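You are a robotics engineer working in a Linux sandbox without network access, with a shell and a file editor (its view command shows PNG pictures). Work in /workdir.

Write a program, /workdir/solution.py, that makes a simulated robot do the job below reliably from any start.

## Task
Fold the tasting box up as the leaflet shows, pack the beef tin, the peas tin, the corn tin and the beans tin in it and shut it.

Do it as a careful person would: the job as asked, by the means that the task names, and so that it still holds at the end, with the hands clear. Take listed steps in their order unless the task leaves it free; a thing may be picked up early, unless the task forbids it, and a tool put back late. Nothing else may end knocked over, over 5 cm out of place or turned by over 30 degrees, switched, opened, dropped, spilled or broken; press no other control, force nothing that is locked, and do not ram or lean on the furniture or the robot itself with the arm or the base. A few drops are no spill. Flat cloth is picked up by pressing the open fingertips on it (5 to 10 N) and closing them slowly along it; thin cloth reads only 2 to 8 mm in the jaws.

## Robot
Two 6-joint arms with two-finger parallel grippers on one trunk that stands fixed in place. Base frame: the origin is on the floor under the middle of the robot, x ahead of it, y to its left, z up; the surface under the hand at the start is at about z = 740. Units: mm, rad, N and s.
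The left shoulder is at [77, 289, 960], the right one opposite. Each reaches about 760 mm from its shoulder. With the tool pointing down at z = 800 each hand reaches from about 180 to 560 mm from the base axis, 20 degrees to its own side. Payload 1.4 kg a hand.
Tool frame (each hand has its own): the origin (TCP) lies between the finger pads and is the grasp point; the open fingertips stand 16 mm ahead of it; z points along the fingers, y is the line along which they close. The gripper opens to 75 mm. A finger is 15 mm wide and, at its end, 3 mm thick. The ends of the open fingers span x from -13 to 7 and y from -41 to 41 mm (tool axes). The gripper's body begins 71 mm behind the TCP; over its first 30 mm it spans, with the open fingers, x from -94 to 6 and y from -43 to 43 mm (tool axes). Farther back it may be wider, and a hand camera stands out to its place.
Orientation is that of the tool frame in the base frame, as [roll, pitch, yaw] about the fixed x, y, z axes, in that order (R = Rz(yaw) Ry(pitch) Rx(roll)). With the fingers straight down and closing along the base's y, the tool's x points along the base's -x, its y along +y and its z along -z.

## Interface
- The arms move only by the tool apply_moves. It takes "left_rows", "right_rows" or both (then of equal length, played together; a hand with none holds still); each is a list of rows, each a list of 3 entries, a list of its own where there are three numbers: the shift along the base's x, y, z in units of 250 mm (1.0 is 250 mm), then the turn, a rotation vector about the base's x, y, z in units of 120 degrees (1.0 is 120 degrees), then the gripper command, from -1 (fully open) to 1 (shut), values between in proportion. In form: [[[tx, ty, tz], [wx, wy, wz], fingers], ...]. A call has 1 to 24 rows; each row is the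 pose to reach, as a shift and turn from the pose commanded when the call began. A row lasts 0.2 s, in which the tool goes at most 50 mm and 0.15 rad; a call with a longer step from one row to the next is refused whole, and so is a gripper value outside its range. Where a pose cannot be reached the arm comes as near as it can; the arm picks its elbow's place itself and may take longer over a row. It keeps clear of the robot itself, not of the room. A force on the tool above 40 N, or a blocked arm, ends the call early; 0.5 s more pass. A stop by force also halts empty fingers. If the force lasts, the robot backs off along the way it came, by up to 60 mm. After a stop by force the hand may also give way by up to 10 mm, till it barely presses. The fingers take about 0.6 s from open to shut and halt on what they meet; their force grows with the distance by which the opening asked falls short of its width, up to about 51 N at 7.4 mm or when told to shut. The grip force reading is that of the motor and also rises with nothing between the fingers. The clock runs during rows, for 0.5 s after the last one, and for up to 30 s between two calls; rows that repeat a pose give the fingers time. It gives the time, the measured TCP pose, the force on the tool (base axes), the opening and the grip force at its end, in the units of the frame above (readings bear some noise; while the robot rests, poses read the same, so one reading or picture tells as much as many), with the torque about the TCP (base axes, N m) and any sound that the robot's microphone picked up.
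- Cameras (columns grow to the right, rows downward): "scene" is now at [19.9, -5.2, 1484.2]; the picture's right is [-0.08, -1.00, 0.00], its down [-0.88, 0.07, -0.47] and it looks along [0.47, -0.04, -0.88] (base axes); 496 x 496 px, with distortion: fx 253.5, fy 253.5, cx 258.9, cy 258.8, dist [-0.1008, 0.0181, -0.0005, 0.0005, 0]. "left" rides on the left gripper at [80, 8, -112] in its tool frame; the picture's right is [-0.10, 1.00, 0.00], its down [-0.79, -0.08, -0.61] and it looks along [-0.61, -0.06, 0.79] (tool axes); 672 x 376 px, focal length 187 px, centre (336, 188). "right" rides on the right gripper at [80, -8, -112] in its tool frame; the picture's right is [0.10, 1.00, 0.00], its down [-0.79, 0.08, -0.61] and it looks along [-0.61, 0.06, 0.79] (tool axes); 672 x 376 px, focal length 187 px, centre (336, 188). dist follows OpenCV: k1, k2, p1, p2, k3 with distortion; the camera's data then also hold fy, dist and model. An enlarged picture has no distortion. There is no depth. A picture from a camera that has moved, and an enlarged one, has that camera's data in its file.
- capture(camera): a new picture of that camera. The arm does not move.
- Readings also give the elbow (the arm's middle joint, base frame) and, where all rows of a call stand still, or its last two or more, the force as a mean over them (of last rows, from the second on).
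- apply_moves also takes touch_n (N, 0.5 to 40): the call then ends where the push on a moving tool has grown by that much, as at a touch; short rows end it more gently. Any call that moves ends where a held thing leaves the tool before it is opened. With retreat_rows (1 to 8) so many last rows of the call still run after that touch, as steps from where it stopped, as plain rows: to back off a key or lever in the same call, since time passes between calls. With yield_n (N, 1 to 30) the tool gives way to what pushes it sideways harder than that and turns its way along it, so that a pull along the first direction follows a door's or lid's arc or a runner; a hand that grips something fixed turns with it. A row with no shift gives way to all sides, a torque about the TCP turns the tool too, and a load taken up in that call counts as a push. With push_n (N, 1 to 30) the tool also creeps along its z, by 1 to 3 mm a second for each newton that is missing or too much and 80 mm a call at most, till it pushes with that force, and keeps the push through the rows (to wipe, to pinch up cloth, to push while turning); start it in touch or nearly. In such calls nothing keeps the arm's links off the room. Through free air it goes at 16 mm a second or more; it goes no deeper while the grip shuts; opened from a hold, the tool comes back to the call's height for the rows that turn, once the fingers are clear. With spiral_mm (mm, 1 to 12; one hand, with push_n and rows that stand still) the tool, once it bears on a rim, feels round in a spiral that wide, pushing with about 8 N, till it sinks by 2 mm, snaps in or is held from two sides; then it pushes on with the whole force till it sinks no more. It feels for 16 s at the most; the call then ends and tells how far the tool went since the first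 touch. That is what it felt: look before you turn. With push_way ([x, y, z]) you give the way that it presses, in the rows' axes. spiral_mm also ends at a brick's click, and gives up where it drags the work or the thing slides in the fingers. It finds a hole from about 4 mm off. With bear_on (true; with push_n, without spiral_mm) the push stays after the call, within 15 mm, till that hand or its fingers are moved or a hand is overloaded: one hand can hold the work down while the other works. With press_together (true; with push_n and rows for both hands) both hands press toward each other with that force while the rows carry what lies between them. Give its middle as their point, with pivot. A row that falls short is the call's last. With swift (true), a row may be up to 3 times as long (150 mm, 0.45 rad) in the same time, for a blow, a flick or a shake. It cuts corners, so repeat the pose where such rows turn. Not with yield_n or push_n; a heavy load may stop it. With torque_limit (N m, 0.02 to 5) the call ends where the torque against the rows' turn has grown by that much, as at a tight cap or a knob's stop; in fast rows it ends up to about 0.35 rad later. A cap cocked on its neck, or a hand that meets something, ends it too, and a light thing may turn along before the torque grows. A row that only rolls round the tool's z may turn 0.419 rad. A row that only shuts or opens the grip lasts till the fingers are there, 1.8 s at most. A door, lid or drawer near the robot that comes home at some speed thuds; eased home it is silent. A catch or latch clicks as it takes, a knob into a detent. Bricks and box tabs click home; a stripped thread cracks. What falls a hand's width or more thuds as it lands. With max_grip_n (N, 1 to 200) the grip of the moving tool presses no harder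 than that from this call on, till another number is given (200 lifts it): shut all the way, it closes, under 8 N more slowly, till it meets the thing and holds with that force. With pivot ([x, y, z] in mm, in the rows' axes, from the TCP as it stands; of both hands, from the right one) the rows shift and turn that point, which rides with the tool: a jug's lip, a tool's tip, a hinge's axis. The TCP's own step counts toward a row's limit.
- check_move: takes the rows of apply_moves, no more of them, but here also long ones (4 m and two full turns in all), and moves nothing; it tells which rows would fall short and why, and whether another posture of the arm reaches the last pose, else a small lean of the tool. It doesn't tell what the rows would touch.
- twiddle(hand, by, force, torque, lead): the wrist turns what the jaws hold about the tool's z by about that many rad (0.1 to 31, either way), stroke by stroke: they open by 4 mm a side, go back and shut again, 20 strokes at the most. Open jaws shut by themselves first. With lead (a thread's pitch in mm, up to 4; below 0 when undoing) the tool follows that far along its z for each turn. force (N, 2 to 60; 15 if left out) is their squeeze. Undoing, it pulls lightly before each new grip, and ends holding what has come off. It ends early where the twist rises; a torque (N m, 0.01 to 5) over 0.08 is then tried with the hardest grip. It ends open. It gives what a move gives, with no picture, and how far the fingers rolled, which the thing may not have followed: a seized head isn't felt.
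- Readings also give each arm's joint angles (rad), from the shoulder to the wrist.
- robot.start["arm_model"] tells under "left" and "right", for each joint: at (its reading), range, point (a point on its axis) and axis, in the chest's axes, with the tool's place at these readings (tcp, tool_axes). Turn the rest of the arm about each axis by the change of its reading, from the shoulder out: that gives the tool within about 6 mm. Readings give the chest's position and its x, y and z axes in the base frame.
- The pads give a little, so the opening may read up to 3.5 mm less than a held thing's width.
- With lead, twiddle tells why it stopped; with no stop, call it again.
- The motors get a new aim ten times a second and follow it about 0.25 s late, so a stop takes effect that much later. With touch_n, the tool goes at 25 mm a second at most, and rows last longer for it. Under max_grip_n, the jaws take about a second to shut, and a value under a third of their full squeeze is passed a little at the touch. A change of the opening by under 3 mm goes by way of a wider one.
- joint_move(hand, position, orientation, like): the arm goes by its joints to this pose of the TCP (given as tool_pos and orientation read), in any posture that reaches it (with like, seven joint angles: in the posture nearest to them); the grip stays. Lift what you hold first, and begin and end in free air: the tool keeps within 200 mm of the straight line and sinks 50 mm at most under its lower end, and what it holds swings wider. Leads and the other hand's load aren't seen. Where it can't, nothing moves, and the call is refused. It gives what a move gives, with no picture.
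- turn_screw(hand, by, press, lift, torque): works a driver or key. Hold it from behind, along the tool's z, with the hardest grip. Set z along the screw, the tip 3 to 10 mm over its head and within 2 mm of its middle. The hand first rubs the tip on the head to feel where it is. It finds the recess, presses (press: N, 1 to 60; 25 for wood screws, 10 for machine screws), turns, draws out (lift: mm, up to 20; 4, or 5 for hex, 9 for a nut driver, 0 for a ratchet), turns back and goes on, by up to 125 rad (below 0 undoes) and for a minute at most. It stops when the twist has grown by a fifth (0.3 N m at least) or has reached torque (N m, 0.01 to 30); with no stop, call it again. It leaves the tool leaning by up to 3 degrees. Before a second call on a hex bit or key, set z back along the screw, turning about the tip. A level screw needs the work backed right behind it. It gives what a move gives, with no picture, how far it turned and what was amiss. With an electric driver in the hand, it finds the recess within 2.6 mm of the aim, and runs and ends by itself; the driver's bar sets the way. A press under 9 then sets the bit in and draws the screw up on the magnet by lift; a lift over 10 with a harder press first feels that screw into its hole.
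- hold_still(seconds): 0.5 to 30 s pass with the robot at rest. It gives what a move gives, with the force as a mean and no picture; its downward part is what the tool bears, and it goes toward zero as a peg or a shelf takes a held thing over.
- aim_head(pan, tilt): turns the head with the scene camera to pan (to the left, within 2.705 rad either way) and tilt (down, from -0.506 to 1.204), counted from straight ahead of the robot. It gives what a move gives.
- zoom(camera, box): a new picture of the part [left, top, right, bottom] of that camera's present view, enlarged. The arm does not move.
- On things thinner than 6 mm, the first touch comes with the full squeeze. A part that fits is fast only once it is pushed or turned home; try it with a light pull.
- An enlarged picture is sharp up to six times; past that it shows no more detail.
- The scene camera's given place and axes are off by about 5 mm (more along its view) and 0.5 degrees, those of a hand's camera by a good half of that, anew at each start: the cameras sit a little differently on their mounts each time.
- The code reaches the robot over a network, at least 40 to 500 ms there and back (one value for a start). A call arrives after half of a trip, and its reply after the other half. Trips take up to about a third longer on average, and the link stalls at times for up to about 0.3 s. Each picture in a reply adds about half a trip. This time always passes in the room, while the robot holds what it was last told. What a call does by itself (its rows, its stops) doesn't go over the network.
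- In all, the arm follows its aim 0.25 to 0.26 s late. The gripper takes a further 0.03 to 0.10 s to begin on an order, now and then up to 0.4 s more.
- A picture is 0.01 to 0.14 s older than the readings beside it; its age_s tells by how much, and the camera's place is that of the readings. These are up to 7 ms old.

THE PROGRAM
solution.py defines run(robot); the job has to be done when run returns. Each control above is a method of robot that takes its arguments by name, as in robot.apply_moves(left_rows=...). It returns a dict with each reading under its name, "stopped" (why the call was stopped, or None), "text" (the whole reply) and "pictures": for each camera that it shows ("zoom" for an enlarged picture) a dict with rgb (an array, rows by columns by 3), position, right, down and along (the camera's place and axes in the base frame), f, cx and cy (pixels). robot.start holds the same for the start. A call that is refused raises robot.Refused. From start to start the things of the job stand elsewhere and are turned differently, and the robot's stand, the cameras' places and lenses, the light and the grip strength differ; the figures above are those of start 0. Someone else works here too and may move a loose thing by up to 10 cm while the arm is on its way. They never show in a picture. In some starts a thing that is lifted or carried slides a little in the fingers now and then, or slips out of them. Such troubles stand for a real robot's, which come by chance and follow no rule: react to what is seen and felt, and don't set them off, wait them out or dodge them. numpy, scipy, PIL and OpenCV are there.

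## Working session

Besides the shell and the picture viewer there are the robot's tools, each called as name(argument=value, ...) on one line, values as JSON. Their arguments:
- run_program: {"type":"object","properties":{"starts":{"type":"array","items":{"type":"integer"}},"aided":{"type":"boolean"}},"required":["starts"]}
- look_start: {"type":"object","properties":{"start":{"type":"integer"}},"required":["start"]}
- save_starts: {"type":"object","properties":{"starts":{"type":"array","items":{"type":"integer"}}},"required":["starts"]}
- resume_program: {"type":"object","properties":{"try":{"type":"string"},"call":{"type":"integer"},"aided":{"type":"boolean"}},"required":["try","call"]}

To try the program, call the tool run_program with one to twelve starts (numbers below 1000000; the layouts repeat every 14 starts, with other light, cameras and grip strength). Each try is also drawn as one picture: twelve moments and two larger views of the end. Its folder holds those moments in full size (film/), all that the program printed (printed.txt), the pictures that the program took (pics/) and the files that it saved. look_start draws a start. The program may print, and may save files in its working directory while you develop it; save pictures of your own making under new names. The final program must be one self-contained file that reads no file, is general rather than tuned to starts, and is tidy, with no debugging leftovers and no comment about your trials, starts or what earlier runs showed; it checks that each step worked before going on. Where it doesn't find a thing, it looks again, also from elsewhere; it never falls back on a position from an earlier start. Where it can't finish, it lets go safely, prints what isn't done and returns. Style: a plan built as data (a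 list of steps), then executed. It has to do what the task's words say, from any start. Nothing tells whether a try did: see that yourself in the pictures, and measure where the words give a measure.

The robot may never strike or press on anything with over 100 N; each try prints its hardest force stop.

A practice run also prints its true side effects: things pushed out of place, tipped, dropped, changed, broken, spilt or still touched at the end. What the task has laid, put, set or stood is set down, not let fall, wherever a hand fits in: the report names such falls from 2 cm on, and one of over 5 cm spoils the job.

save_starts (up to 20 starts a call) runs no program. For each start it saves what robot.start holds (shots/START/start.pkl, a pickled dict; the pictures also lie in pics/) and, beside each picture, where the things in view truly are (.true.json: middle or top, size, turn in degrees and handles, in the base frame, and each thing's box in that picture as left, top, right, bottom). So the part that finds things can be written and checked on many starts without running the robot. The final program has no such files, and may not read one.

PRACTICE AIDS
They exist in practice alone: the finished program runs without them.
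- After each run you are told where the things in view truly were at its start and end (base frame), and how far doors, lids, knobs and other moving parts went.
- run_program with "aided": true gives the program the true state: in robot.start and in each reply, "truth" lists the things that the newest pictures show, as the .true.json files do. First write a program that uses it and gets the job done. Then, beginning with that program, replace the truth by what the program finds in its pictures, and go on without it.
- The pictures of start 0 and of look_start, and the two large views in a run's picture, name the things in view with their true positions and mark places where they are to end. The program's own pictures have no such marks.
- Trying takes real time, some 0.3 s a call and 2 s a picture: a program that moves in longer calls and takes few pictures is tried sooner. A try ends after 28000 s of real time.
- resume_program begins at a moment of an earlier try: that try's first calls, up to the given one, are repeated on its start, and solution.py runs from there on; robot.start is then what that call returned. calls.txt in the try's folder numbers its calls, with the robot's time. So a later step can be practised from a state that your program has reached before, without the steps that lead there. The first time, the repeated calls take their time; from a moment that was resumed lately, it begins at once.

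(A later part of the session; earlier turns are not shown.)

```bash
cd /workdir && cat src/e_skills.py
```

```text
# ---------------------------------------------------------------- getting ready

SHOULDER = {hand: np.array([77.0, -SIGN[hand] * 289]) for hand in HANDS}


def take_bearings(job):
    """Look at the flat blank from many poses of each hand, to learn where the hands truly are."""
    hands, eyes = job.hands, job.eyes
    box, views = job.see_box(), []
    stand = Box(400, box.pose[1] / 2, 0)
    for hand in HANDS:
        for index, (point, lean, tilt, side) in enumerate(SURVEY):
            way = stand.way(hand, point, pointing(lean, tilt), compass(side), STROKE)
            hands.go(hand, way if index else [way.raised(50), way], rest=2, slack=50)
            views.append((hand, eyes.capture(hand)))
        hands.park()
    head_view = job.box_pictures(box)[0]
    if misfit(head_view, box) > 2:
        raise Hitch("the blank has been moved")
    job.box, used = eyes.calibrate(box, head_view, views)
    for hand in HANDS:
        hands.rebase(hand)
        hands.anchor(hand)
    job.notes["views used"] = used


def slide(hands, paths, force):
    """Press the fingertips on something and draw it over the table, each hand along its path of Ways."""
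    aims = {}
    for hand, path in paths.items():
        sag = hands.settle(hand, path[0].raised(12), step=20)
        hands.go(hand, path[0].moved(sag).raised(1), step=4)
        hands.press(hand, force)
        offset = hands.aim[hand].point - path[0].point
        if offset[2] < -10:
            raise Hitch("the finger has found nothing to press on")
        aims[hand] = [way.moved(offset) for way in path]
    ends = {hand: path[-1].point for hand, path in aims.items()}
    for _ in range(4):
        hands.move(aims, step=12, rest=2, slack=90, push_n=force, push_way=DOWN)
        misses = {hand: (ends[hand] - hands.actual(hand).point) * (1, 1, 0) for hand in paths}
        if max(map(norm, misses.values())) < 5:
            break
        aims = {hand: [path[-1].moved(0.8 * misses[hand])] for hand, path in aims.items()}
    eased = {hand: hands.aim[hand].moved(hands.lag(hand) * (0.8, 0.8, 0)) for hand in paths}
    hands.move({hand: [way, way.raised(60)] for hand, way in eased.items()}, slack=90)


def distance_to_path(points, a, b):
    """How far each of the points lies from each segment from `a` to one of `b`."""
    run = b - a
    share = np.clip((points - a) @ run.T / ((run ** 2).sum(axis=1) + 1e-6), 0, 1)
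    return np.linalg.norm(points[:, None] - a - share[..., None] * run, axis=2)


def outline_points(box):
    corners = np.concatenate([slab[0, :, :2] for slab in box.slabs().values()])
    hull = cv2.convexHull(np.float32(corners))[:, 0]
    return np.concatenate([np.linspace(a, b, 12) for a, b in zip(hull, np.roll(hull, -1, axis=0))])


def side_of(job, name):
    return "left" if job.tins[name].centre[1] > job.box.pose[1] else "right"


def awkwardness(job, name, places):
    """For each place of a tin, how far it is from being out of the way and easy to grasp."""
    hand = side_of(job, name)
    reach = np.linalg.norm(places - SHOULDER[hand], axis=1)
    others = np.array([tin.centre[:2] for other, tin in job.tins.items() if other != name])

    def nearest(points):
        return np.linalg.norm(places[:, None] - points, axis=2).min(axis=1)

    wants = [reach - 235, 440 - reach, -SIGN[hand] * places[:, 1] - 215, 440 - np.abs(places[:, 1]),
             places[:, 0] - job.edge - 30, nearest(others) - 90, nearest(outline_points(job.box)) - 45]
    return -np.min(wants, axis=0)


def tin_errands(job):
    """For each tin that lies awkwardly: the cost of sliding it, its name and a better place."""
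    errands = []
    places = np.mgrid[250:520:10, -420:430:10].reshape(2, -1).T.astype(float)
    for name, tin in job.tins.items():
        start = tin.centre[:2]
        if not in_tray(job, name) and awkwardness(job, name, start[None])[0] > 0:
            others = np.array([other.centre[:2] for other in job.tins.values() if other is not tin])
            cost = np.linalg.norm(places - start, axis=1) + 20 * np.maximum(awkwardness(job, name, places) + 22, 0)
            for points, room in ((others, 80), (outline_points(job.box), 45)):
                room = min(room, np.linalg.norm(points - start, axis=1).min())
                cost += 20 * np.maximum(room - distance_to_path(points, start, places).min(axis=0), 0)
            errands.append((cost.min(), name, places[cost.argmin()]))
    return sorted(errands)


def fingertip_at(hand, point, swing=0):
    """The shut fingertip at a point, slanted as the distance from the shoulder asks."""
    outward = np.r_[point[:2] - SHOULDER[hand], 0]
    slant = np.interp(norm(outward), (130, 240, 400, 600), (-25, 0, 0, 35))
    return Way(point, tool_axes(unit(outward) * sin(slant) - UP * cos(slant), yawed(SIGN[hand] * swing) @ -outward))


def move_tin_aside(job):
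    """Slide the most easily moved of the awkwardly lying tins to a better place."""
    hands = job.hands
    _, name, place = tin_errands(job)[0]
    hand = side_of(job, name)
    for swing in (0, 45, 90, -45):
        start, goal = (fingertip_at(hand, np.r_[at, TABLE + TIN[2]], swing) for at in (job.tins[name].centre[:2], place))
        if hands.in_reach(hand, [start.raised(70), start, goal]):
            break
    hands.approach(hand, start.raised(40), clearance=90)
    seen = job.tin_in(job.eyes.capture(hand), name)
    if seen is not None:
        job.tins[name] = seen
        if norm(seen.centre[:2] - start.point[:2]) > 25:
            raise Hitch(f"the {name} has been moved")
        start = fingertip_at(hand, seen.centre + UP * TIN[2] / 2, swing)
    slide(hands, {hand: [start, goal]}, force=4)
    job.tins[name] = job.tins[name]._replace(centre=np.r_[place, TABLE + TIN[2] / 2])
    hands.park()
    job.see_tins([other for other in job.tins if side_of(job, other) == hand and not in_tray(job, other)])


def slide_box(job, x):
    """Slide the box to lie straight before the robot at x: by both its side flaps while they
    lie flat, and by a pinch on the right side once that stands."""
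    hands, box = job.hands, job.box
    change = (x, 0, 0) - box.pose
    change[2] = np.clip(change[2], -45, 45)
    shares = np.linspace(0, 1, 2 + int((norm(change[:2]) + 2 * abs(change[2])) / 10))
    stages = [Box(*(box.pose + share * change), box.angles) for share in shares]
    if box["right side"] < 60:
        paths = {hand: [fingertip_at(hand, stage.origin + stage.vector(hand, (105, 0, CARD))) for stage in stages]
                 for hand in HANDS}
        for hand, path in paths.items():
            hands.approach(hand, path[0].raised(50), clearance=110)
        slide(hands, paths, force=6)
    else:
        point = 86.5 + 32 * cos(box["right side"]), 0, 32
        path = [stage.way("right", point, pointing(), NEAR) for stage in stages]
        hands.approach("right", path[0].opened(36).raised(45))
        sag = hands.settle("right", path[0].opened(36), step=15)
        hands.grip("right", 0)
        hands.go("right", [way.moved(sag).raised(3) for way in path] + [path[-1].moved(sag)], step=12, rest=1)
        hands.grip("right", 36)
    job.box = stages[-1]
    hands.park()
    job.see_box()


# ---------------------------------------------------------------- folding

def hold_down(job, hand, point, along=pointing(22), spine=NEAR, force=20):
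    """Pin the box to the table with shut fingertips, and see where it lies now."""
    before = job.box
    way = before.way(hand, (*point, CARD + 12), along, spine)
    job.hands.approach(hand, way.raised(45))
    job.hands.go(hand, way, step=15, rest=1)
    job.hands.press(hand, force, bear_on=True)
    if norm(job.see_box().pose - before.pose) > 12:
        raise Hitch("the box has been moved")
    return job.box


def loosen(job, hand, pad, length, angle, shape):
    """Lift a flap that lies on the table by the friction of a pad on its cut edge, and let it
    spring back to stand a little off the table. `pad(inset, w, lean)` is the pad's Way at `inset`
    from that edge; it turns with the flap, so as to stay flat on the edge."""
    hands = job.hands

    def swung(radius, turn, lean):
        return pad(length - radius * cos(turn), 7 + radius * sin(turn), lean - turn)

    for depth in (44, 44, 52, 52, 60):
        lean = 5 + depth / 5
        hands.go(hand, pad(-12, 8, lean), rest=1)
        hands.go(hand, pad(-12, 0, lean), step=4)
        hands.go(hand, pad(-12, 0, lean), rest=8, slack=90, push_n=4, push_way=DOWN)
        hands.go(hand, pad(depth, 0, lean), step=6, slack=120, push_n=4, push_way=DOWN)
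        hands.go(hand, [swung(length - depth, turn, lean) for turn in np.linspace(0, angle, 7)], step=8, slack=120)
        held = norm(hands.lag(hand)) > 0.4 * depth
        hands.go(hand, [swung(length + 12, angle, lean + 10), pad(-12, 40, lean)], step=20, slack=90)
        hands.anchor(hand)
        job.see_box(shape)
        if held:
            return
    raise Hitch("the flap keeps slipping off the finger")


def fold_flap(job, hand, crease, hinge, length, v, ahead, overfold):
    """Work a pad under the edge of a flap, raise the flap and press it over to `overfold`,
    from where it springs back to upright."""
    hands, edge, radius = job.hands, hinge + length, 0.72 * length

    def pad(u, w, gap=38, lean=21):
        return job.box.way(hand, (u, v, w), pointing(lean) + (0, ahead, 0), NEAR, gap, finger=(1, 0, 0))

    def pad_now():
        u, _, w = job.box.local(hand, hands.fingertip(hand, pad(0, 0)))
        return u, np.degrees(np.arctan2(w - CARD / 2, u - hinge)) % 360

    hands.approach(hand, pad(edge + 12, 30))
    if job.box[crease] < 25:
        loosen(job, hand, lambda inset, w, lean: pad(edge - inset, w, length - 2, lean), length, 36, {crease: 14})
    hands.go(hand, [pad(edge + 10, 8), pad(edge + 10, -1)], step=8, rest=1)
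    hands.go(hand, [pad(edge - inset, share * length - 1) for inset, share in ((24, 0), (32, 0.3), (42, 0.55), (54, 0.72))],
             step=5, slack=90)
    for angle, gap in ((90, 38), (120, 28), (138, 20)):
        u, w = hinge + radius * cos(angle) - 20 * sin(angle), CARD / 2 + radius * sin(angle) + 4 * cos(angle)
        hands.go(hand, pad(u, w, gap), step=8, slack=90)
    for _ in range(20):
        u_now, angle = pad_now()
        if angle > overfold - 0.7:
            break
        u += np.clip(0.5 * (hinge + radius * cos(angle + 5) - u_now), -3, 3)
        w -= min(2.5, 0.5 + 1.2 * radius * np.radians(overfold - angle))
        hands.go(hand, pad(u, w, 20), step=4, slack=90)
    job.notes[crease] = angle
    hands.go(hand, [pad(hinge + (radius + 3) * cos(a), (radius + 3) * sin(a), 20) for a in (140, 115, 90, 70)]
             + [pad(hinge + 25, 80, 20)])


def overfold_for(job, crease, first, rest):
    """How far to press a flap: `first`, or after a try that left it short of `rest`, so much farther."""
    if crease in job.notes and job.box[crease] > 60:
        return job.notes[crease] + rest - job.box[crease]
    return first


def fold_side(job, hand):
    overfold = overfold_for(job, hand + " side", 149, 85)
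    hold_down(job, OTHER[hand], (42, -15))
    fold_flap(job, hand, hand + " side", 86.5, 47, 0, 0, overfold)


def fold_wing(job, hand):
    overfold = overfold_for(job, hand + " wing", 173, 94)
    hold_down(job, OTHER[hand], (45, 190), pointing(22, 12))
    fold_flap(job, hand, hand + " wing", 82, 38, 195, 0.2, overfold)


def round_corner(end, angle, radius=42):
    """A point on an ear that is folded in by `angle`, at the front (end -1) or back (1) corner."""
    return 87 - radius * sin(angle), end * (70.7 + radius * cos(angle)), 22


def fold_front_ear(job, hand):
    hands, box = job.hands, hold_down(job, OTHER[hand], (25, -15))

    def tip(angle, lean, radius=42):
        along = pointing(lean, np.interp(angle, (10, 70), (0, 22)))
        return box.way(hand, round_corner(-1, angle, radius), along, compass(305))

    hands.approach(hand, tip(-50, 30, 46).backed(80))
    hands.go(hand, tip(-50, 30, 46), step=25)
    hands.go(hand, [tip(*stage) for stage in ((-20, 30), (10, 30), (40, 26), (65, 22), (90, 18), (115, 12), (132, 8))],
             step=15, rest=1)
    hands.go(hand, [tip(angle, 15) for angle in (105, 75, 45)] + [tip(45, 15).moved(box.vector(hand, (35, 0, 80)))])


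def fold_back_ear(job, hand):
    """Sweep the ear in with the inner finger, then squeeze it against the side between the jaws."""
    hands, box = job.hands, hold_down(job, OTHER[hand], (25, -15))

    def inner(angle, lean, gap, radius=42):
        return box.way(hand, round_corner(1, angle, radius), pointing(lean), compass(175), gap, finger=(-1, 0, 0))

    def astride(v, gap):
        return box.way(hand, (88.5, v, 20), pointing(), NEAR, gap, finger=(1, 0, 0))

    hands.approach(hand, inner(-55, 28, 20, 44).backed(80))
    hands.go(hand, inner(-55, 28, 20, 44), step=25)
    hands.go(hand, [inner(*stage) for stage in ((-20, 28, 20), (10, 26, 30), (40, 18, 50), (65, 8, 65),
                                                (90, 0, 60), (115, 0, 50))] + [astride(42, 30)], step=15)
    hands.go(hand, [astride(38, 18), astride(36, 7)], step=15, rest=3)
    hands.grip(hand, 50)
    hands.go(hand, hands.aim[hand].raised(70))


def raise_front(job):
    """Work a pad under the long front flap and swing it up against the ears."""
    hands, hand = job.hands, "right"
    hold_down(job, "left", (35, -15))

    def pad(v, w, lean=0, gap=STROKE, tilt=17):
        return job.box.way(hand, (15, v, w), pointing(lean, tilt), OUTWARD, gap, finger=(0, -1, 0))

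    def swung(angle, radius, lean, gap):
        return pad(-74 - radius * cos(angle), CARD / 2 + radius * sin(angle), lean, gap)

    hands.approach(hand, pad(-183, 30, 15), clearance=70)
    if job.box["front wall"] + job.box["wall top"] < 25:
        loosen(job, hand, lambda inset, w, tilt: pad(inset - 171.5, w, 15, tilt=tilt), 72, 40,
               {"front wall": 4, "wall top": 16})
    hands.go(hand, [pad(-180, 8), pad(-180, -1)], step=8, rest=1)
    hands.go(hand, pad(-151, -1), step=6, slack=60)
    for stage in ((12, 77, 0, 75), (25, 77, 0, 75), (40, 77, 5, 65), (55, 77, 10, 55), (70, 77, 15, 45),
                  (85, 76, 20, 35), (100, 74, 25, 30), (112, 72, 25, 30)):
        hands.go(hand, swung(*stage), step=8, slack=60)
    hands.go(hand, [swung(angle, radius, 25, gap) for angle, radius, gap in (
        (90, 76, 30), (65, 76, 40), (45, 80, 50), (40, 115, 60), (55, 150, 60))])


def roll_front(job):
    """Roll the front flap over the ears, with the outer finger backing the wall, and squeeze it shut."""
    hands, hand = job.hands, "right"
    box = hold_down(job, "left", (35, -15))

    def inner(v, w, tilt=15, gap=0):
        return box.way(hand, (20, v, w), pointing(25, tilt), OUTWARD, gap, finger=(0, 1, 0))

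    def swung(angle, radius=76):
        return inner(-74 - radius * cos(angle), CARD / 2 + radius * sin(angle))

    hands.approach(hand, inner(-155, 120), clearance=120)
    if job.notes.get("rolled"):
        hands.go(hand, [inner(v + 57, w + 40, 35, 70) for v, w in ((-130, 50), (-118, 26), (-95, 32), (-80, 34))], step=10)
    else:
        hands.go(hand, [swung(38, 90), swung(45)])
        for angle in (70, 90, 105):
            hands.go(hand, [swung(angle - 10), swung(angle)], step=10)
    for angle, tilt, outside in ((60, 15, 80), (80, 15, 80), (100, 15, 80), (115, 8, 76), (130, 8, 76), (145, 8, 76)):
        v = -69 + 34 * sin(angle)
        hands.go(hand, inner(v, 48 + 34 * cos(angle), tilt, v + outside), step=8, rest=1)
    job.notes["rolled"] = True
    for w in (4, 2, 6):
        hands.go(hand, inner(-49, w, -2, 30), step=4, rest=1)
        hands.go(hand, inner(-70, w, -2), rest=5)
        if hands.reading(hand).gap < 11.5:
            break
    hands.grip(hand, 30)
    hands.go(hand, hands.aim[hand].moved(box.vector(hand, (25, 0, 60))))
    hands.anchor(hand)
    hands.heard.clear()
    hands.go(hand, box.way(hand, (40, -69, 75), pointing(15), NEAR), rest=2)
    hands.settle(hand, box.way(hand, (40, -69, 60), pointing(15), NEAR))
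    for force in (8, 14, 20):
        hands.press(hand, force)
    job.notes["clicks"] = " ".join(hands.heard).count("click")


def hold_tray(job):
    return hold_down(job, "left", (38, -22), pointing(25, 9), OUTWARD, 16)


def raise_back(job):
    """Take the lid lightly by a wing and swing it up against the back ears."""
    hands, hand = job.hands, "right"
    box = hold_tray(job)

    def on_wing(wall, tilt, gap=0, along=92):
        return box.way(hand, (81, *on_lid(wall, 0, along, 17)), pointing(0, tilt), NEAR, gap)

    wall = box["back wall"]
    start = on_wing(wall, 20 + wall / 2, 30, 94)
    hands.approach(hand, start.backed(70))
    sag = hands.settle(hand, start, step=20)
    hands.go(hand, start.opened(0).moved(sag), rest=5, max_grip_n=12)
    for angle, tilt in ((25, 35), (50, 48), (70, 56), (82, 60), (92, 62)):
        if angle > wall + 10:
            hands.go(hand, [on_wing(angle - 10, tilt - 3).moved(sag), on_wing(angle, tilt).moved(sag)], step=15, rest=1)
    hands.go(hand, [on_wing(75, 55).moved(sag), on_wing(55, 45).moved(sag)], step=15)
    hands.grip(hand, 30, max_grip_n=200)
    hands.go(hand, hands.aim[hand].backed(70))


def fold_tuck(job):
    """Draw the lid up by a finger behind its end, pinch the tuck flap and twist it over."""
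    hands, hand = job.hands, "right"
    box = hold_tray(job)
    slope = box["back wall"] + 0.75 * box["lid"]

    def hook(wall, along, tilt, gap, off=0):
        return box.way(hand, (30, *on_lid(wall, 0, along, off)), pointing(20, tilt), OUTWARD, gap, finger=(0, 1, 0))

    def pinch(wall, tilt, gap=0):
        v, w = on_lid(wall, 0, 134)
        return box.way(hand, (30, v - 12 * sin(tilt), w + 12 * cos(tilt)), pointing(20, tilt), OUTWARD, gap)

    start = hook(slope, 182, 22, STROKE, -22)
    hands.approach(hand, start.backed(70), clearance=190)
    hands.go(hand, start, rest=1)
    hands.go(hand, [hook(slope, 170, 22, STROKE, -10), hook(55, 162, 20, 70), hook(70, 155, 14, 55),
                    hook(84, 148, 6, 36)], step=15, rest=1)
    sag = hands.settle(hand, pinch(84, 2, 24))
    hands.go(hand, pinch(84, 2).moved(sag), rest=4)
    for wall, tilt in ((75, 20), (62, 38), (50, 50), (42, 57), (38, 66), (34, 73)):
        hands.go(hand, pinch(wall, tilt).moved(sag), step=12, rest=1)
    hands.grip(hand, 70)
    clear = hands.aim[hand].backed(40)
    hands.go(hand, [clear, clear.moved(box.vector(hand, (0, 20, 50)))])
```

```bash
cd /workdir && cat src/f_pack.py src/g_plan.py src/z_dev.py
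```

```text
# ---------------------------------------------------------------- packing

SLOT_U, BACK_ROW, FRONT_ROW = 37.5, 37.0, -23.0
GRIP_DEPTH = 11.0


def in_tray(job, name):
    u, v, _ = job.box.local("right", job.tins[name].centre)
    return abs(u) < 85 and abs(v) < 72


def extent(job, name, hand="right"):
    """Least and greatest (u, v) of a tin."""
    tin = job.tins[name]
    corners = np.array([job.box.local(hand, corner) for corner in tin.centre + (TIN_CORNERS * TIN) @ tin.axes.T])
    return corners.min(axis=0)[:2], corners.max(axis=0)[:2]


def packed(job, name):
    """Whether the tin lies in a quarter of the tray, clear of where the wings and the tuck flap go."""
    low, high = extent(job, name)
    return (in_tray(job, name) and low[0] > -76 and high[0] < 76 and low[1] > -57 and np.all(high - low < (73, 61))
            and (low[0] > -2 or high[0] < 2) and (low[1] > 2 or high[1] < 10))


def free_slot(job, hand, name):
    """(u, v) for the next tin on that hand's side, keeping clear of those already in."""
    others = [extent(job, other, hand) for other in job.tins if other != name and in_tray(job, other)]
    behind = [low[1] for low, high in others if low[0] + high[0] > 0 and low[1] + high[1] > 10]
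    v = np.clip(min(behind) - 34, FRONT_ROW - 6, FRONT_ROW + 1) if behind else BACK_ROW
    beside = [high[0] for low, high in others if low[0] + high[0] < 0 and abs(low[1] + high[1] - 2 * v) < 90]
    return np.clip(max(beside, default=-10) + 40, SLOT_U, SLOT_U + 3), v


def grasp_of(job, hand, tin, gap):
    """Fingers down on either side of the tin, in the easier of the two ways round."""
    arm = job.hands.arms[hand]
    ways = [Way(tin.centre + UP * (TIN[2] / 2 - GRIP_DEPTH), tool_axes(DOWN, sign * tin.axes[:, 0]), gap)
            for sign in (1, -1)]
    return min(ways, key=lambda way: 10 * arm.posture(way)[1] + abs(arm.posture(way)[0][5]))


def tin_in_hand(job, hand, name):
    """How the tin sits between the fingers: its middle and its axes in the tool frame."""
    picture, tool = job.eyes.capture(hand), job.hands.actual(hand)

    def seat(values):
        return Tin(np.array([values[0], 0, values[1] + TIN[2] / 2 - GRIP_DEPTH]),
                   spin((0, 1, 0), np.radians(values[2])) @ np.diag([1, -1, -1]))

    def in_room(values):
        return Tin(tool.point + tool.axes @ seat(values).centre, tool.axes @ seat(values).axes)

    tin, quality = fit_tin(picture, name, in_room, np.zeros(3), np.diag([1, 0.7, 1.5]))
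    if quality < 0.4 or not 45 < tool.gap < 58:
        raise Hitch(f"the {name} is not seen between the fingers")
    return Tin(tool.axes.T @ (tin.centre - tool.point), tool.axes.T @ tin.axes)


def put_down(hands, hand, way, gap):
    """Lower what the hand holds till it bears, and let go unless it bears well above `way`."""
    hands.go(hand, way.raised(9), step=10, rest=1, carrying=True)
    hands.press(hand, 4, carrying=True)
    if hands.actual(hand).point[2] > way.point[2] + 7:
        raise Hitch("the tin has come down on something")
    hands.grip(hand, gap)
    hands.go(hand, hands.aim[hand].raised(70), step=20)


def pack_tin(job, name):
    hands, box = job.hands, job.box
    hand = "left" if box.local("right", job.tins[name].centre)[0] < 0 else "right"
    gap = 62 if in_tray(job, name) else STROKE
    grasp = grasp_of(job, hand, job.tins[name], gap)
    hands.approach(hand, grasp.raised(55), clearance=110)
    seen = job.tin_in(job.eyes.capture(hand), name)
    if seen is None or norm(seen.centre - job.tins[name].centre) > 25:
        raise Hitch(f"the {name} is not where it was")
    grasp = grasp_of(job, hand, seen, gap)
    sag = hands.settle(hand, grasp.raised(22), step=15)
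    hands.go(hand, grasp.moved(sag), step=8, rest=1)
    hands.grip(hand, 0)
    u, v = free_slot(job, hand, name)
    try:
        carried = grasp.opened(0)
        over = box.way(hand, (u, min(v, 28), 72), pointing(), OUTWARD)
        hands.go(hand, [carried.raised(25), carried.raised(63), over], step=25, rest=1, carrying=True)
        seat = tin_in_hand(job, hand, name)

        def holding(v, w):
            level = box.way(hand, (u, v, w + TIN[2] / 2), pointing(), OUTWARD)
            axes = level.axes @ np.diag([1, -1, -1]) @ seat.axes.T
            return Way(level.point - axes @ seat.centre, axes)

        placing = hands.settle(hand, holding(min(v, 28), 56), step=10, carrying=True)
        hands.go(hand, holding(min(v, 28), 30).moved(placing), step=10, carrying=True)
        placing = hands.settle(hand, holding(v, 28), sag=placing, step=10, carrying=True)
        put_down(hands, hand, holding(v, CARD).moved(placing * (1, 1, 0)), 57)
        job.tins[name] = Tin(box.origin + box.vector(hand, (u, v, CARD + TIN[2] / 2)), box.axes)
    except Hitch:
        if hands.aim[hand].gap == 0 and hands.reading(hand).gap > 40:
            here = hands.aim[hand]
            hands.go(hand, [here.raised(max(0, TABLE + 80 - here.point[2])), carried.raised(70), carried.raised(25)])
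            put_down(hands, hand, carried.raised(15), gap)
        raise


# ---------------------------------------------------------------- shutting

def shut_lid(job):
    """Draw the lid over by a fingertip on the tuck flap, push the flap in behind the front wall
    while the other hand keeps the box from sliding, and press the lid home."""
    hands, hand, helper = job.hands, "right", "left"
    wall, lid, tuck = job.box["back wall"], job.box["lid"], job.box["tuck"]

    def on_tuck(slope, fold, gap=40, radius=20, off=3, u=10, tilt=20):
        upright = min(90, max(wall, slope - lid))
        v, w = on_lid(upright, slope - upright, 136)
        way = slope + fold
        point = u, v + radius * cos(way) + off * sin(way), w + radius * sin(way) - off * cos(way)
        return job.box.way(hand, point, pointing(22, tilt), OUTWARD, gap, finger=(0, -1, 0))

    def backstop(u, v, w):
        return job.box.way(helper, (u, v, w), pointing(20, 5), OUTWARD)

    def on_top(tilt, v, w):
        return job.box.way(hand, (10, v, w), pointing(22, tilt), OUTWARD, 40, finger=(0, 1, 0))

    start = wall + lid
    behind = on_tuck(start, tuck, 0, 8, 34, tilt=22)
    hands.approach(hand, behind.backed(60), clearance=230)
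    sag = hands.settle(hand, behind) * (0, 0, 1)
    hands.go(hand, on_tuck(start + 4, tuck, 0, 14, 12, tilt=21).moved(sag), step=10, rest=1)
    for slope in (50, 65, 80, 95, 110, 125, 140, 152):
        if slope > start + 8:
            hands.go(hand, on_tuck(slope, tuck + 10, np.clip(slope - 65, 0, 40)).moved(sag), step=10, rest=1)
        if slope in (110, 152) and slope > start + 8:
            job.see_box({"back wall": 90, "lid": slope - 85})
    if job.box["lid"] < 45:
        raise Hitch("the lid has slipped off the finger")

    hands.go(helper, [backstop(150, 92, 110).opened(0), backstop(40, 92, 40), backstop(0, 92, 14)], rest=1)
    hands.settle(helper, backstop(0, 86, 10), step=5)
    hands.press(helper, 15, bear_on=True)
    job.see_box()

    extra = np.zeros(3)
    for slope, fold, tries in ((156, 72, 1), (157, 88, 2), (158, 107, 4), (164, 107, 3), (168, 101, 2)):
        way = on_tuck(slope, fold, radius=24, u=6)
        for _ in range(tries):
            hands.go(hand, way.moved(extra), step=5, rest=1, slack=60)
            _, v, w = job.box.axes.T @ (way.point - hands.fingertip(hand, way))
            if max(abs(v), abs(w)) < 1.5:
                break
            push = np.clip(1.6 * v, -8, 8)
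            extra = extra + job.box.axes @ (0, push, np.clip(0.8 * w, -8, 8) + 0.35 * push)
    hands.go(hand, hands.aim[hand].moved(0.7 * hands.lag(hand)), step=5, rest=1)

    here = hands.aim[helper]
    hands.go(helper, [here.moved(job.box.vector(helper, step)) for step in ((0, 12, 20), (60, 25, 90))])
    hands.park([helper])
    job.see_box({"lid": 82})
    for stage in ((10, -28, 63), (0, -28, 63), (-10, -27, 62), (-20, -24, 60), (-22, -22, 54)):
        hands.go(hand, on_top(*stage), step=4, rest=1)
    for w in (50, 47, 44, 41, 38):
        hands.go(hand, on_top(-22, -22, w), step=4, rest=1)
        if hands.fingertip(hand, on_top(-22, -22, w))[2] < TABLE + 49:
            break
    hands.go(hand, hands.aim[hand].raised(25), step=4)


# ---------------------------------------------------------------- the plan

# act(job, *arguments) does the step and done(job) tells whether it holds. `shape` names the
# creases that it moves, with the angles at which they should come to rest; `place` gives
# the x at which the box has to lie for it; `tins` are the tins to look at afterwards.
Step = namedtuple("Step", "name act arguments done shape place tins tries", defaults=({}, None, (), 4))


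def blank_place(job):
    """The whole blank on the table, and its front within easy reach."""
    return max(398, job.edge + 203)


def tray_place(job):
    """Near enough to reach behind the lid."""
    return max(335, job.edge + 60)


def within(**limits):
    return lambda job: all(low <= job.box[name.replace("_", " ")] <= high for name, (low, high) in limits.items())


def fold_step(name, act, hand, crease, rest, low, high, place, also=()):
    crease = f"{hand} {crease}"
    return Step(name.format(hand), act, (hand,), within(**{crease: (low, high)}),
                {crease: rest, **{f"{hand} {other}": angle for other, angle in also}}, place)


TRAY = {"front wall": 90, "wall top": 90, "inner wall": 90,
        **{f"{hand} {part}": 90 for hand in HANDS for part in ("side", "front ear")}}
SHUT = {"back wall": 89, "lid": 91, "tuck": 88}

PLAN = [
    Step("take the bearings of the hands", take_bearings, (), lambda job: job.notes.get("views used", 0) >= 8),
    *[fold_step("fold up the {} side", fold_side, hand, "side", 85, 80, 115, blank_place,
                (("front ear", -15), ("back ear", -15))) for hand in HANDS[::-1]],
    *[step for hand in HANDS[::-1] for step in (
        fold_step("fold in the {} front ear", fold_front_ear, hand, "front ear", 67, 55, 130, blank_place,
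                  (("side", 80),)),
        fold_step("fold in the {} back ear", fold_back_ear, hand, "back ear", 92, 84, 130, blank_place,
                  (("side", 78),)))],
    Step("raise the front wall", raise_front, (), within(front_wall=(30, 100)),
         {"front wall": 45, "wall top": 15, "inner wall": 0}, blank_place),
    Step("roll the inner wall down into its slots", roll_front, (),
         within(front_wall=(82, 100), wall_top=(70, 110)), TRAY, blank_place),
    *[fold_step("fold the lid's {} wing", fold_wing, hand, "wing", 94, 87, 120, tray_place) for hand in HANDS[::-1]],
    Step("raise the back wall", raise_back, (), within(back_wall=(22, 100)), {"back wall": 33, "lid": 0}, tray_place),
    Step("fold the tuck flap", fold_tuck, (), within(tuck=(59, 110)),
         {"back wall": 28, "lid": 0, "tuck": 67}, tray_place),
    *[Step("pack the " + name, pack_tin, (name,), lambda job, name=name: packed(job, name), {}, tray_place, (name,), 6)
      for name in TIN_COLOURS],
    Step("shut the lid", shut_lid, (), lambda job: job.box["back wall"] + job.box["lid"] > 175, SHUT, tray_place),
]


def withdraw(job):
    """Ease off whatever the fingers touch or pinch, and park both hands."""
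    hands = job.hands
    for _ in range(3):
        try:
            for hand in HANDS[::-1]:
                if hands.aim[hand].gap < 1 < hands.reading(hand).gap:
                    hands.grip(hand, 30, max_grip_n=200)
                here = hands.aim[hand]
                if here.point[2] < TABLE + 100:
                    hands.go(hand, here.backed(25).raised(TABLE + 80 - here.point[2]), slack=90)
            return hands.park()
        except Hitch as hitch:
            print("while withdrawing:", hitch)


def make_ready(job, step):
    """See that the tins are out of the way and in reach, and that the box lies where the step needs it."""
    def astray():
        return np.any(np.abs(job.box.pose - (step.place(job), 0, 0)) > (16, 22, 6))

    if astray() or step.tins or not job.tins:
        job.see_tins([name for name in TIN_COLOURS if name not in job.tins or not in_tray(job, name)])
    for _ in range(10):
        if tin_errands(job):
            move_tin_aside(job)
        elif astray():
            slide_box(job, step.place(job))
        else:
            return
    raise Hitch("the box and the tins will not stay where they are slid")


def perform(job, step):
    for _ in range(step.tries):
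        if job.tins and step.done(job):
            return True
        try:
            if step.place:
                make_ready(job, step)
            step.act(job, *step.arguments)
        except Hitch as hitch:
            print(f"{step.name}: {hitch}")
        withdraw(job)
        try:
            job.see_box(step.shape)
            job.see_tins(step.tins)
        except Hitch as hitch:
            print(f"{step.name}: {hitch}")
        if step.done(job):
            return True
    return False


def run(robot):
    job = Job(robot)
    for index, step in enumerate(PLAN):
        if not perform(job, step):
            print("Not done:", "; ".join(later.name for later in PLAN[index:]))
            return
    print("The box is folded, packed and shut.")

# ================================================================ DEV ONLY
import pickle, sys, time, traceback
from PIL import Image
LOG=open("log.txt","w"); T0=time.time(); DEV=dict(n=0,truth={},shots=[],last={},rec=[],job=None)
def log(*a): print(*a,file=LOG,flush=True)
I=lambda a:str(np.round(a).astype(int).tolist()).replace(" ","")
F1=lambda a:"["+",".join("%.1f"%x for x in a)+"]"
AB=lambda n:"LID" if n=="lid" else "TK" if n=="tuck" else "".join(w[0] for w in n.split()).upper()
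def tname(n): return n.replace("tasting box ","").replace("lid wing","wing").replace("lid flap","tuck")
def tangles(): return {n:t["now"] for n,t in DEV["truth"].items() if "now" in t and n in PANELS}
def tpose():
    b=DEV["truth"].get("tasting box"); return None if b is None else np.array([*b["centre"][:2],(b["yaw"]+270)%360-180])
def caller():
    f=sys._getframe(2)
    while f.f_code.co_name in("call","_call","move","go","settle","approach","press","grip","lift","anchor","capture","zoom","<lambda>","in_reach","placed","<listcomp>","<genexpr>"): f=f.f_back
    return "%s:%d"%(f.f_code.co_name[:10],f.f_lineno)
_call=Hands.call
def call(s,control,**kw):
    short=""
    if control=="apply_moves" and CHECK:
        DEV["n"]+=1; c=s.robot.check_move(**{k:v for k,v in kw.items() if k.endswith("_rows")})
        if "every row is in reach" not in c["text"]: short=" SHORT "+c["text"][:170].replace("\n"," ")
    DEV["n"]+=1
    t0=time.time()
    try: r=_call(s,control,**kw); DEV.setdefault("spent",{}); DEV["spent"][control]=DEV["spent"].get(control,0)+time.time()-t0
    except Hitch as e: log("[%d] %s REFUSED %s"%(DEV["n"],caller(),str(e)[:150])); raise
    for t in r.get("truth") or []: DEV["truth"][tname(t["name"])]=t
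    if control=="apply_moves": DEV["pending"]=("[%d] %s"%(DEV["n"],caller()),[k[:-5] for k in kw if k.endswith("_rows")],short,r)
    return r
Hands.call=call
_lag=Hands.lag; _rebase=Hands.rebase
def flush(s):
    if not DEV.get("pending"): return
    o,hs,short,r=DEV.pop("pending"); job=DEV["job"]; box=getattr(job,"box",None) or Box(400,0,0)
    for h in hs: o+=" %s p%s e%s F%s o%.0f"%(h[0],I(box.local("right",s.actual(h).point)),I(box.axes.T@_lag(s,h)),I(box.axes.T@np.array(r[h+"_force"])),r[h+"_opening"])
    a=tangles(); o+=" |"+"".join(" %s=%.0f"%(AB(n),v) for n,v in a.items() if abs(v-DEV["last"].get(n,0))>1.5)
    DEV["last"].update({n:v for n,v in a.items() if abs(v-DEV["last"].get(n,0))>1.5})
    p=tpose()
    if p is not None and np.abs(p-DEV["last"].get("pose",0)).max()>1.5: DEV["last"]["pose"]=p; o+=" box%s"%I(p)
    for n in TIN_COLOURS:
        if n in DEV["truth"]:
            c=np.array(DEV["truth"][n]["centre"])
            if np.abs(c-DEV["last"].setdefault(n,c)).max()>3: DEV["last"][n]=c; o+=" %s%s"%(n[:-4],I(c-(0,0,750)))
    log(o+(" STOP "+r["stopped"][:110] if r["stopped"] else "")+(" HEARD "+r["heard"] if r.get("heard") else "")+short)
def lag(s,h): flush(s); return _lag(s,h)
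def rebase(s,h,gap=None): flush(s); return _rebase(s,h,gap)
Hands.lag=lag; Hands.rebase=rebase
def pack_picture(p,shot):
    return dict(jpg=cv2.imencode(".png",shot["rgb"])[1],shot={k:v for k,v in shot.items() if k!="rgb"},position=p.position,axes=p.axes,clear=np.packbits(p.clear>0),white=p.white_used,camera=p.camera)
_placed=Eyes.placed
def placed(s,camera,shot):
    p=_placed(s,camera,shot); p.shot=shot; p.white_used=s.whites[camera]; p.camera=camera; DEV["pic"]=p; return p
Eyes.placed=placed
def record(kind,pics,**kw):
    with open("rec.pkl","ab") as f: pickle.dump(dict(kind=kind,n=DEV["n"],pics=[pack_picture(p,p.shot) for p in pics],truth=dict(DEV["truth"]),**kw),f)
_bp=Job.box_pictures
def box_pictures(s,*b): DEV["bp"]=_bp(s,*b); return DEV["bp"]
Job.box_pictures=box_pictures
_see=Job.see_box
def see_box(s,shape=None):
    DEV["job"]=s; before=s.box; t0=time.time(); fail=None
    try: _see(s,shape)
    except Hitch as e: fail=e
    b=s.box; a=tangles(); p=tpose(); record("box",DEV["bp"],before=(before.pose,before.angles),shape=shape,after=(b.pose,b.angles),fail=bool(fail))
    log("[%d] SEE%s %s%s mis%.1f"%(DEV["n"]," FAILED" if fail else "",F1(b.pose),"" if p is None else " d"+F1(b.pose-p),misfit(DEV["bp"][0],b)),
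        " ".join("%s=%.0f"%(AB(n),v)+("/%.0f"%a[n] if n in a else "") for n,v in b.angles.items() if n in (shape or {}) or abs(v-a.get(n,v))>4),"%.0fs"%(time.time()-t0))
    if TRUE_ANGLES and a:
        s.box=fit_box(DEV["bp"],Box(*(p+DEV.get("gauge",0) if fail else b.pose),{**b.angles,**a}),[])[0]; DEV["gauge"]=s.box.pose-p; return s.box
    if fail: raise fail
    return b
Job.see_box=see_box
_tin_in=Job.tin_in
def tin_in(s,picture,name):
    t=_tin_in(s,picture,name); record("tin",[picture],name=name,found=None if t is None else tuple(t)); g=DEV["truth"].get(name)
    yaw=lambda t:np.degrees(np.arctan2(t.axes[1,0],t.axes[0,0]))
    if t is not None or picture.camera!="scene": log("[%d] TIN %s %s"%(DEV["n"],name[:-4],picture.camera),"none" if t is None else I([*t.centre[:2],yaw(t)])+(" d"+F1([*(t.centre-g["centre"]),(yaw(t)-g["yaw"]+90)%180-90]) if g else ""))
    if t is None and TRUE_TINS and g and picture.camera!="scene": t=Tin(np.array(g["centre"])+np.r_[DEV.get("gauge",np.zeros(3))[:2],0],yawed(g["yaw"]))
    return t
Job.tin_in=tin_in
_tih=tin_in_hand
def tin_in_hand(job,hand,name):
    try: t=_tih(job,hand,name); log("   seat",F1(t.centre),"pitch %.1f"%np.degrees(np.arcsin(t.axes[2,0]))); return t
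    finally: record("held",[DEV["pic"]],name=name,tool=tuple(job.hands.actual(hand)))
_cal=Eyes.calibrate
def calibrate(s,box,head_view,views):
    t0=time.time(); record("cal",[head_view]+[p for _,p in views],views=[(h,p.fixing,p.joints,tuple(p.read)) for h,p in views],box=box.pose,model=s.hands.robot.start["arm_model"],chest=s.hands.robot.start["chest position"])
    b,used=_cal(s,box,head_view,views); p=tpose()
    log("CAL used",used,"blank d",None if p is None else F1(b.pose-p),*["%s off%s t%s mount%s"%(h[0],F1(np.degrees(a.offsets)),I(a.shift),F1(a.mount[:3])) for h,a in s.hands.arms.items()],"%.0fs"%(time.time()-t0))
    if TIPS:
        for h in HANDS:
            s.hands.approach(h,Box(330,0,0).way(h,(150,0,150),pointing(),OUTWARD,75)); q=s.placed(h,s.hands.call("zoom",camera=h,box=[260,130,412,215])["pictures"]["zoom"]); record("tips",[q],hand=h,tool=tuple(s.hands.actual(h))); s.hands.park()
    return b,used
Eyes.calibrate=calibrate
def stored_bearings(job):
    m=DEV["model"]; c=(CALS or {}).get(str([round(x,2) for x in m["left"]["at"]+m["right"]["at"]]))
    if c is None: return take_bearings(job)
    for k,a in job.hands.arms.items(): a.offsets,a.shift,a.mount=map(np.array,c["arms"][k]); job.hands.rebase(k); job.hands.anchor(k)
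    job.eyes.head_turn,job.eyes.head_shift=map(np.array,c["head"]); job.eyes.overview=job.eyes.capture("scene"); job.notes["views used"]=15; job.see_box()
PLAN[0]=PLAN[0]._replace(act=stored_bearings)
_perform=perform
def perform(job,step):
    DEV["job"]=job; log("=== %s (call %d, %.0f s real, %.0f s robot)"%(step.name,DEV["n"],time.time()-T0,job.hands.reply["time"]))
    with open("state.pkl","ab") as f: pickle.dump(dict(step=step.name,n=DEV["n"],arms={h:(a.offsets,a.shift,a.mount) for h,a in job.hands.arms.items()},model=DEV["model"],whites=job.eyes.whites,head=(job.eyes.head_turn,job.eyes.head_shift),edge=job.edge,box=(job.box.pose,job.box.angles),tins={n:tuple(t) for n,t in job.tins.items()},notes=job.notes),f)
    ok=_perform(job,step._replace(tries=min(step.tries,TRIES)))
    if STOP_AFTER and STOP_AFTER in step.name: log("stopped for practice"); return False
    return ok
_print=print
def print(*a,**k):
    if "file" not in k: log("!!",*a)
    _print(*a,**k)
_run=run
def run(robot):
    global PLAN
    try:
        if RESUME:
            st=RESUME; A=np.array; robot.start["arm_model"]=DEV["model"]=st["model"]; DEV["n"]=st["n"]; job=Job.__new__(Job); job.hands=h=Hands(robot); job.eyes=e=Eyes.__new__(Eyes)
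            for k,a in h.arms.items(): a.offsets,a.shift,a.mount=map(A,st["arms"][k]); h.rebase(k,min(75,h.reply[k+"_opening"])); h.anchor(k)
            e.hands=h; e.whites={k:np.float32(v) for k,v in st["whites"].items()}; e.head_turn,e.head_shift=map(A,st["head"]); e.overview=e.capture("scene")
            job.edge=st["edge"]; job.box=Box(*st["box"][0],st["box"][1]); job.tins={n:Tin(*map(A,t)) for n,t in st["tins"].items()}; job.notes=st["notes"]
            for step in PLAN[[s.name for s in PLAN].index(st["step"]):]:
                if not perform(job,step): break
        else: DEV["model"]=robot.start["arm_model"]; _run(robot)
    except Exception: log(traceback.format_exc()); raise
    log("spent",{k:round(v) for k,v in DEV["spent"].items()},"cpu %.0f"%time.process_time())
    log("END call %d, %.0f s real"%(DEV["n"],time.time()-T0),{AB(n):round(v) for n,v in tangles().items()})
```

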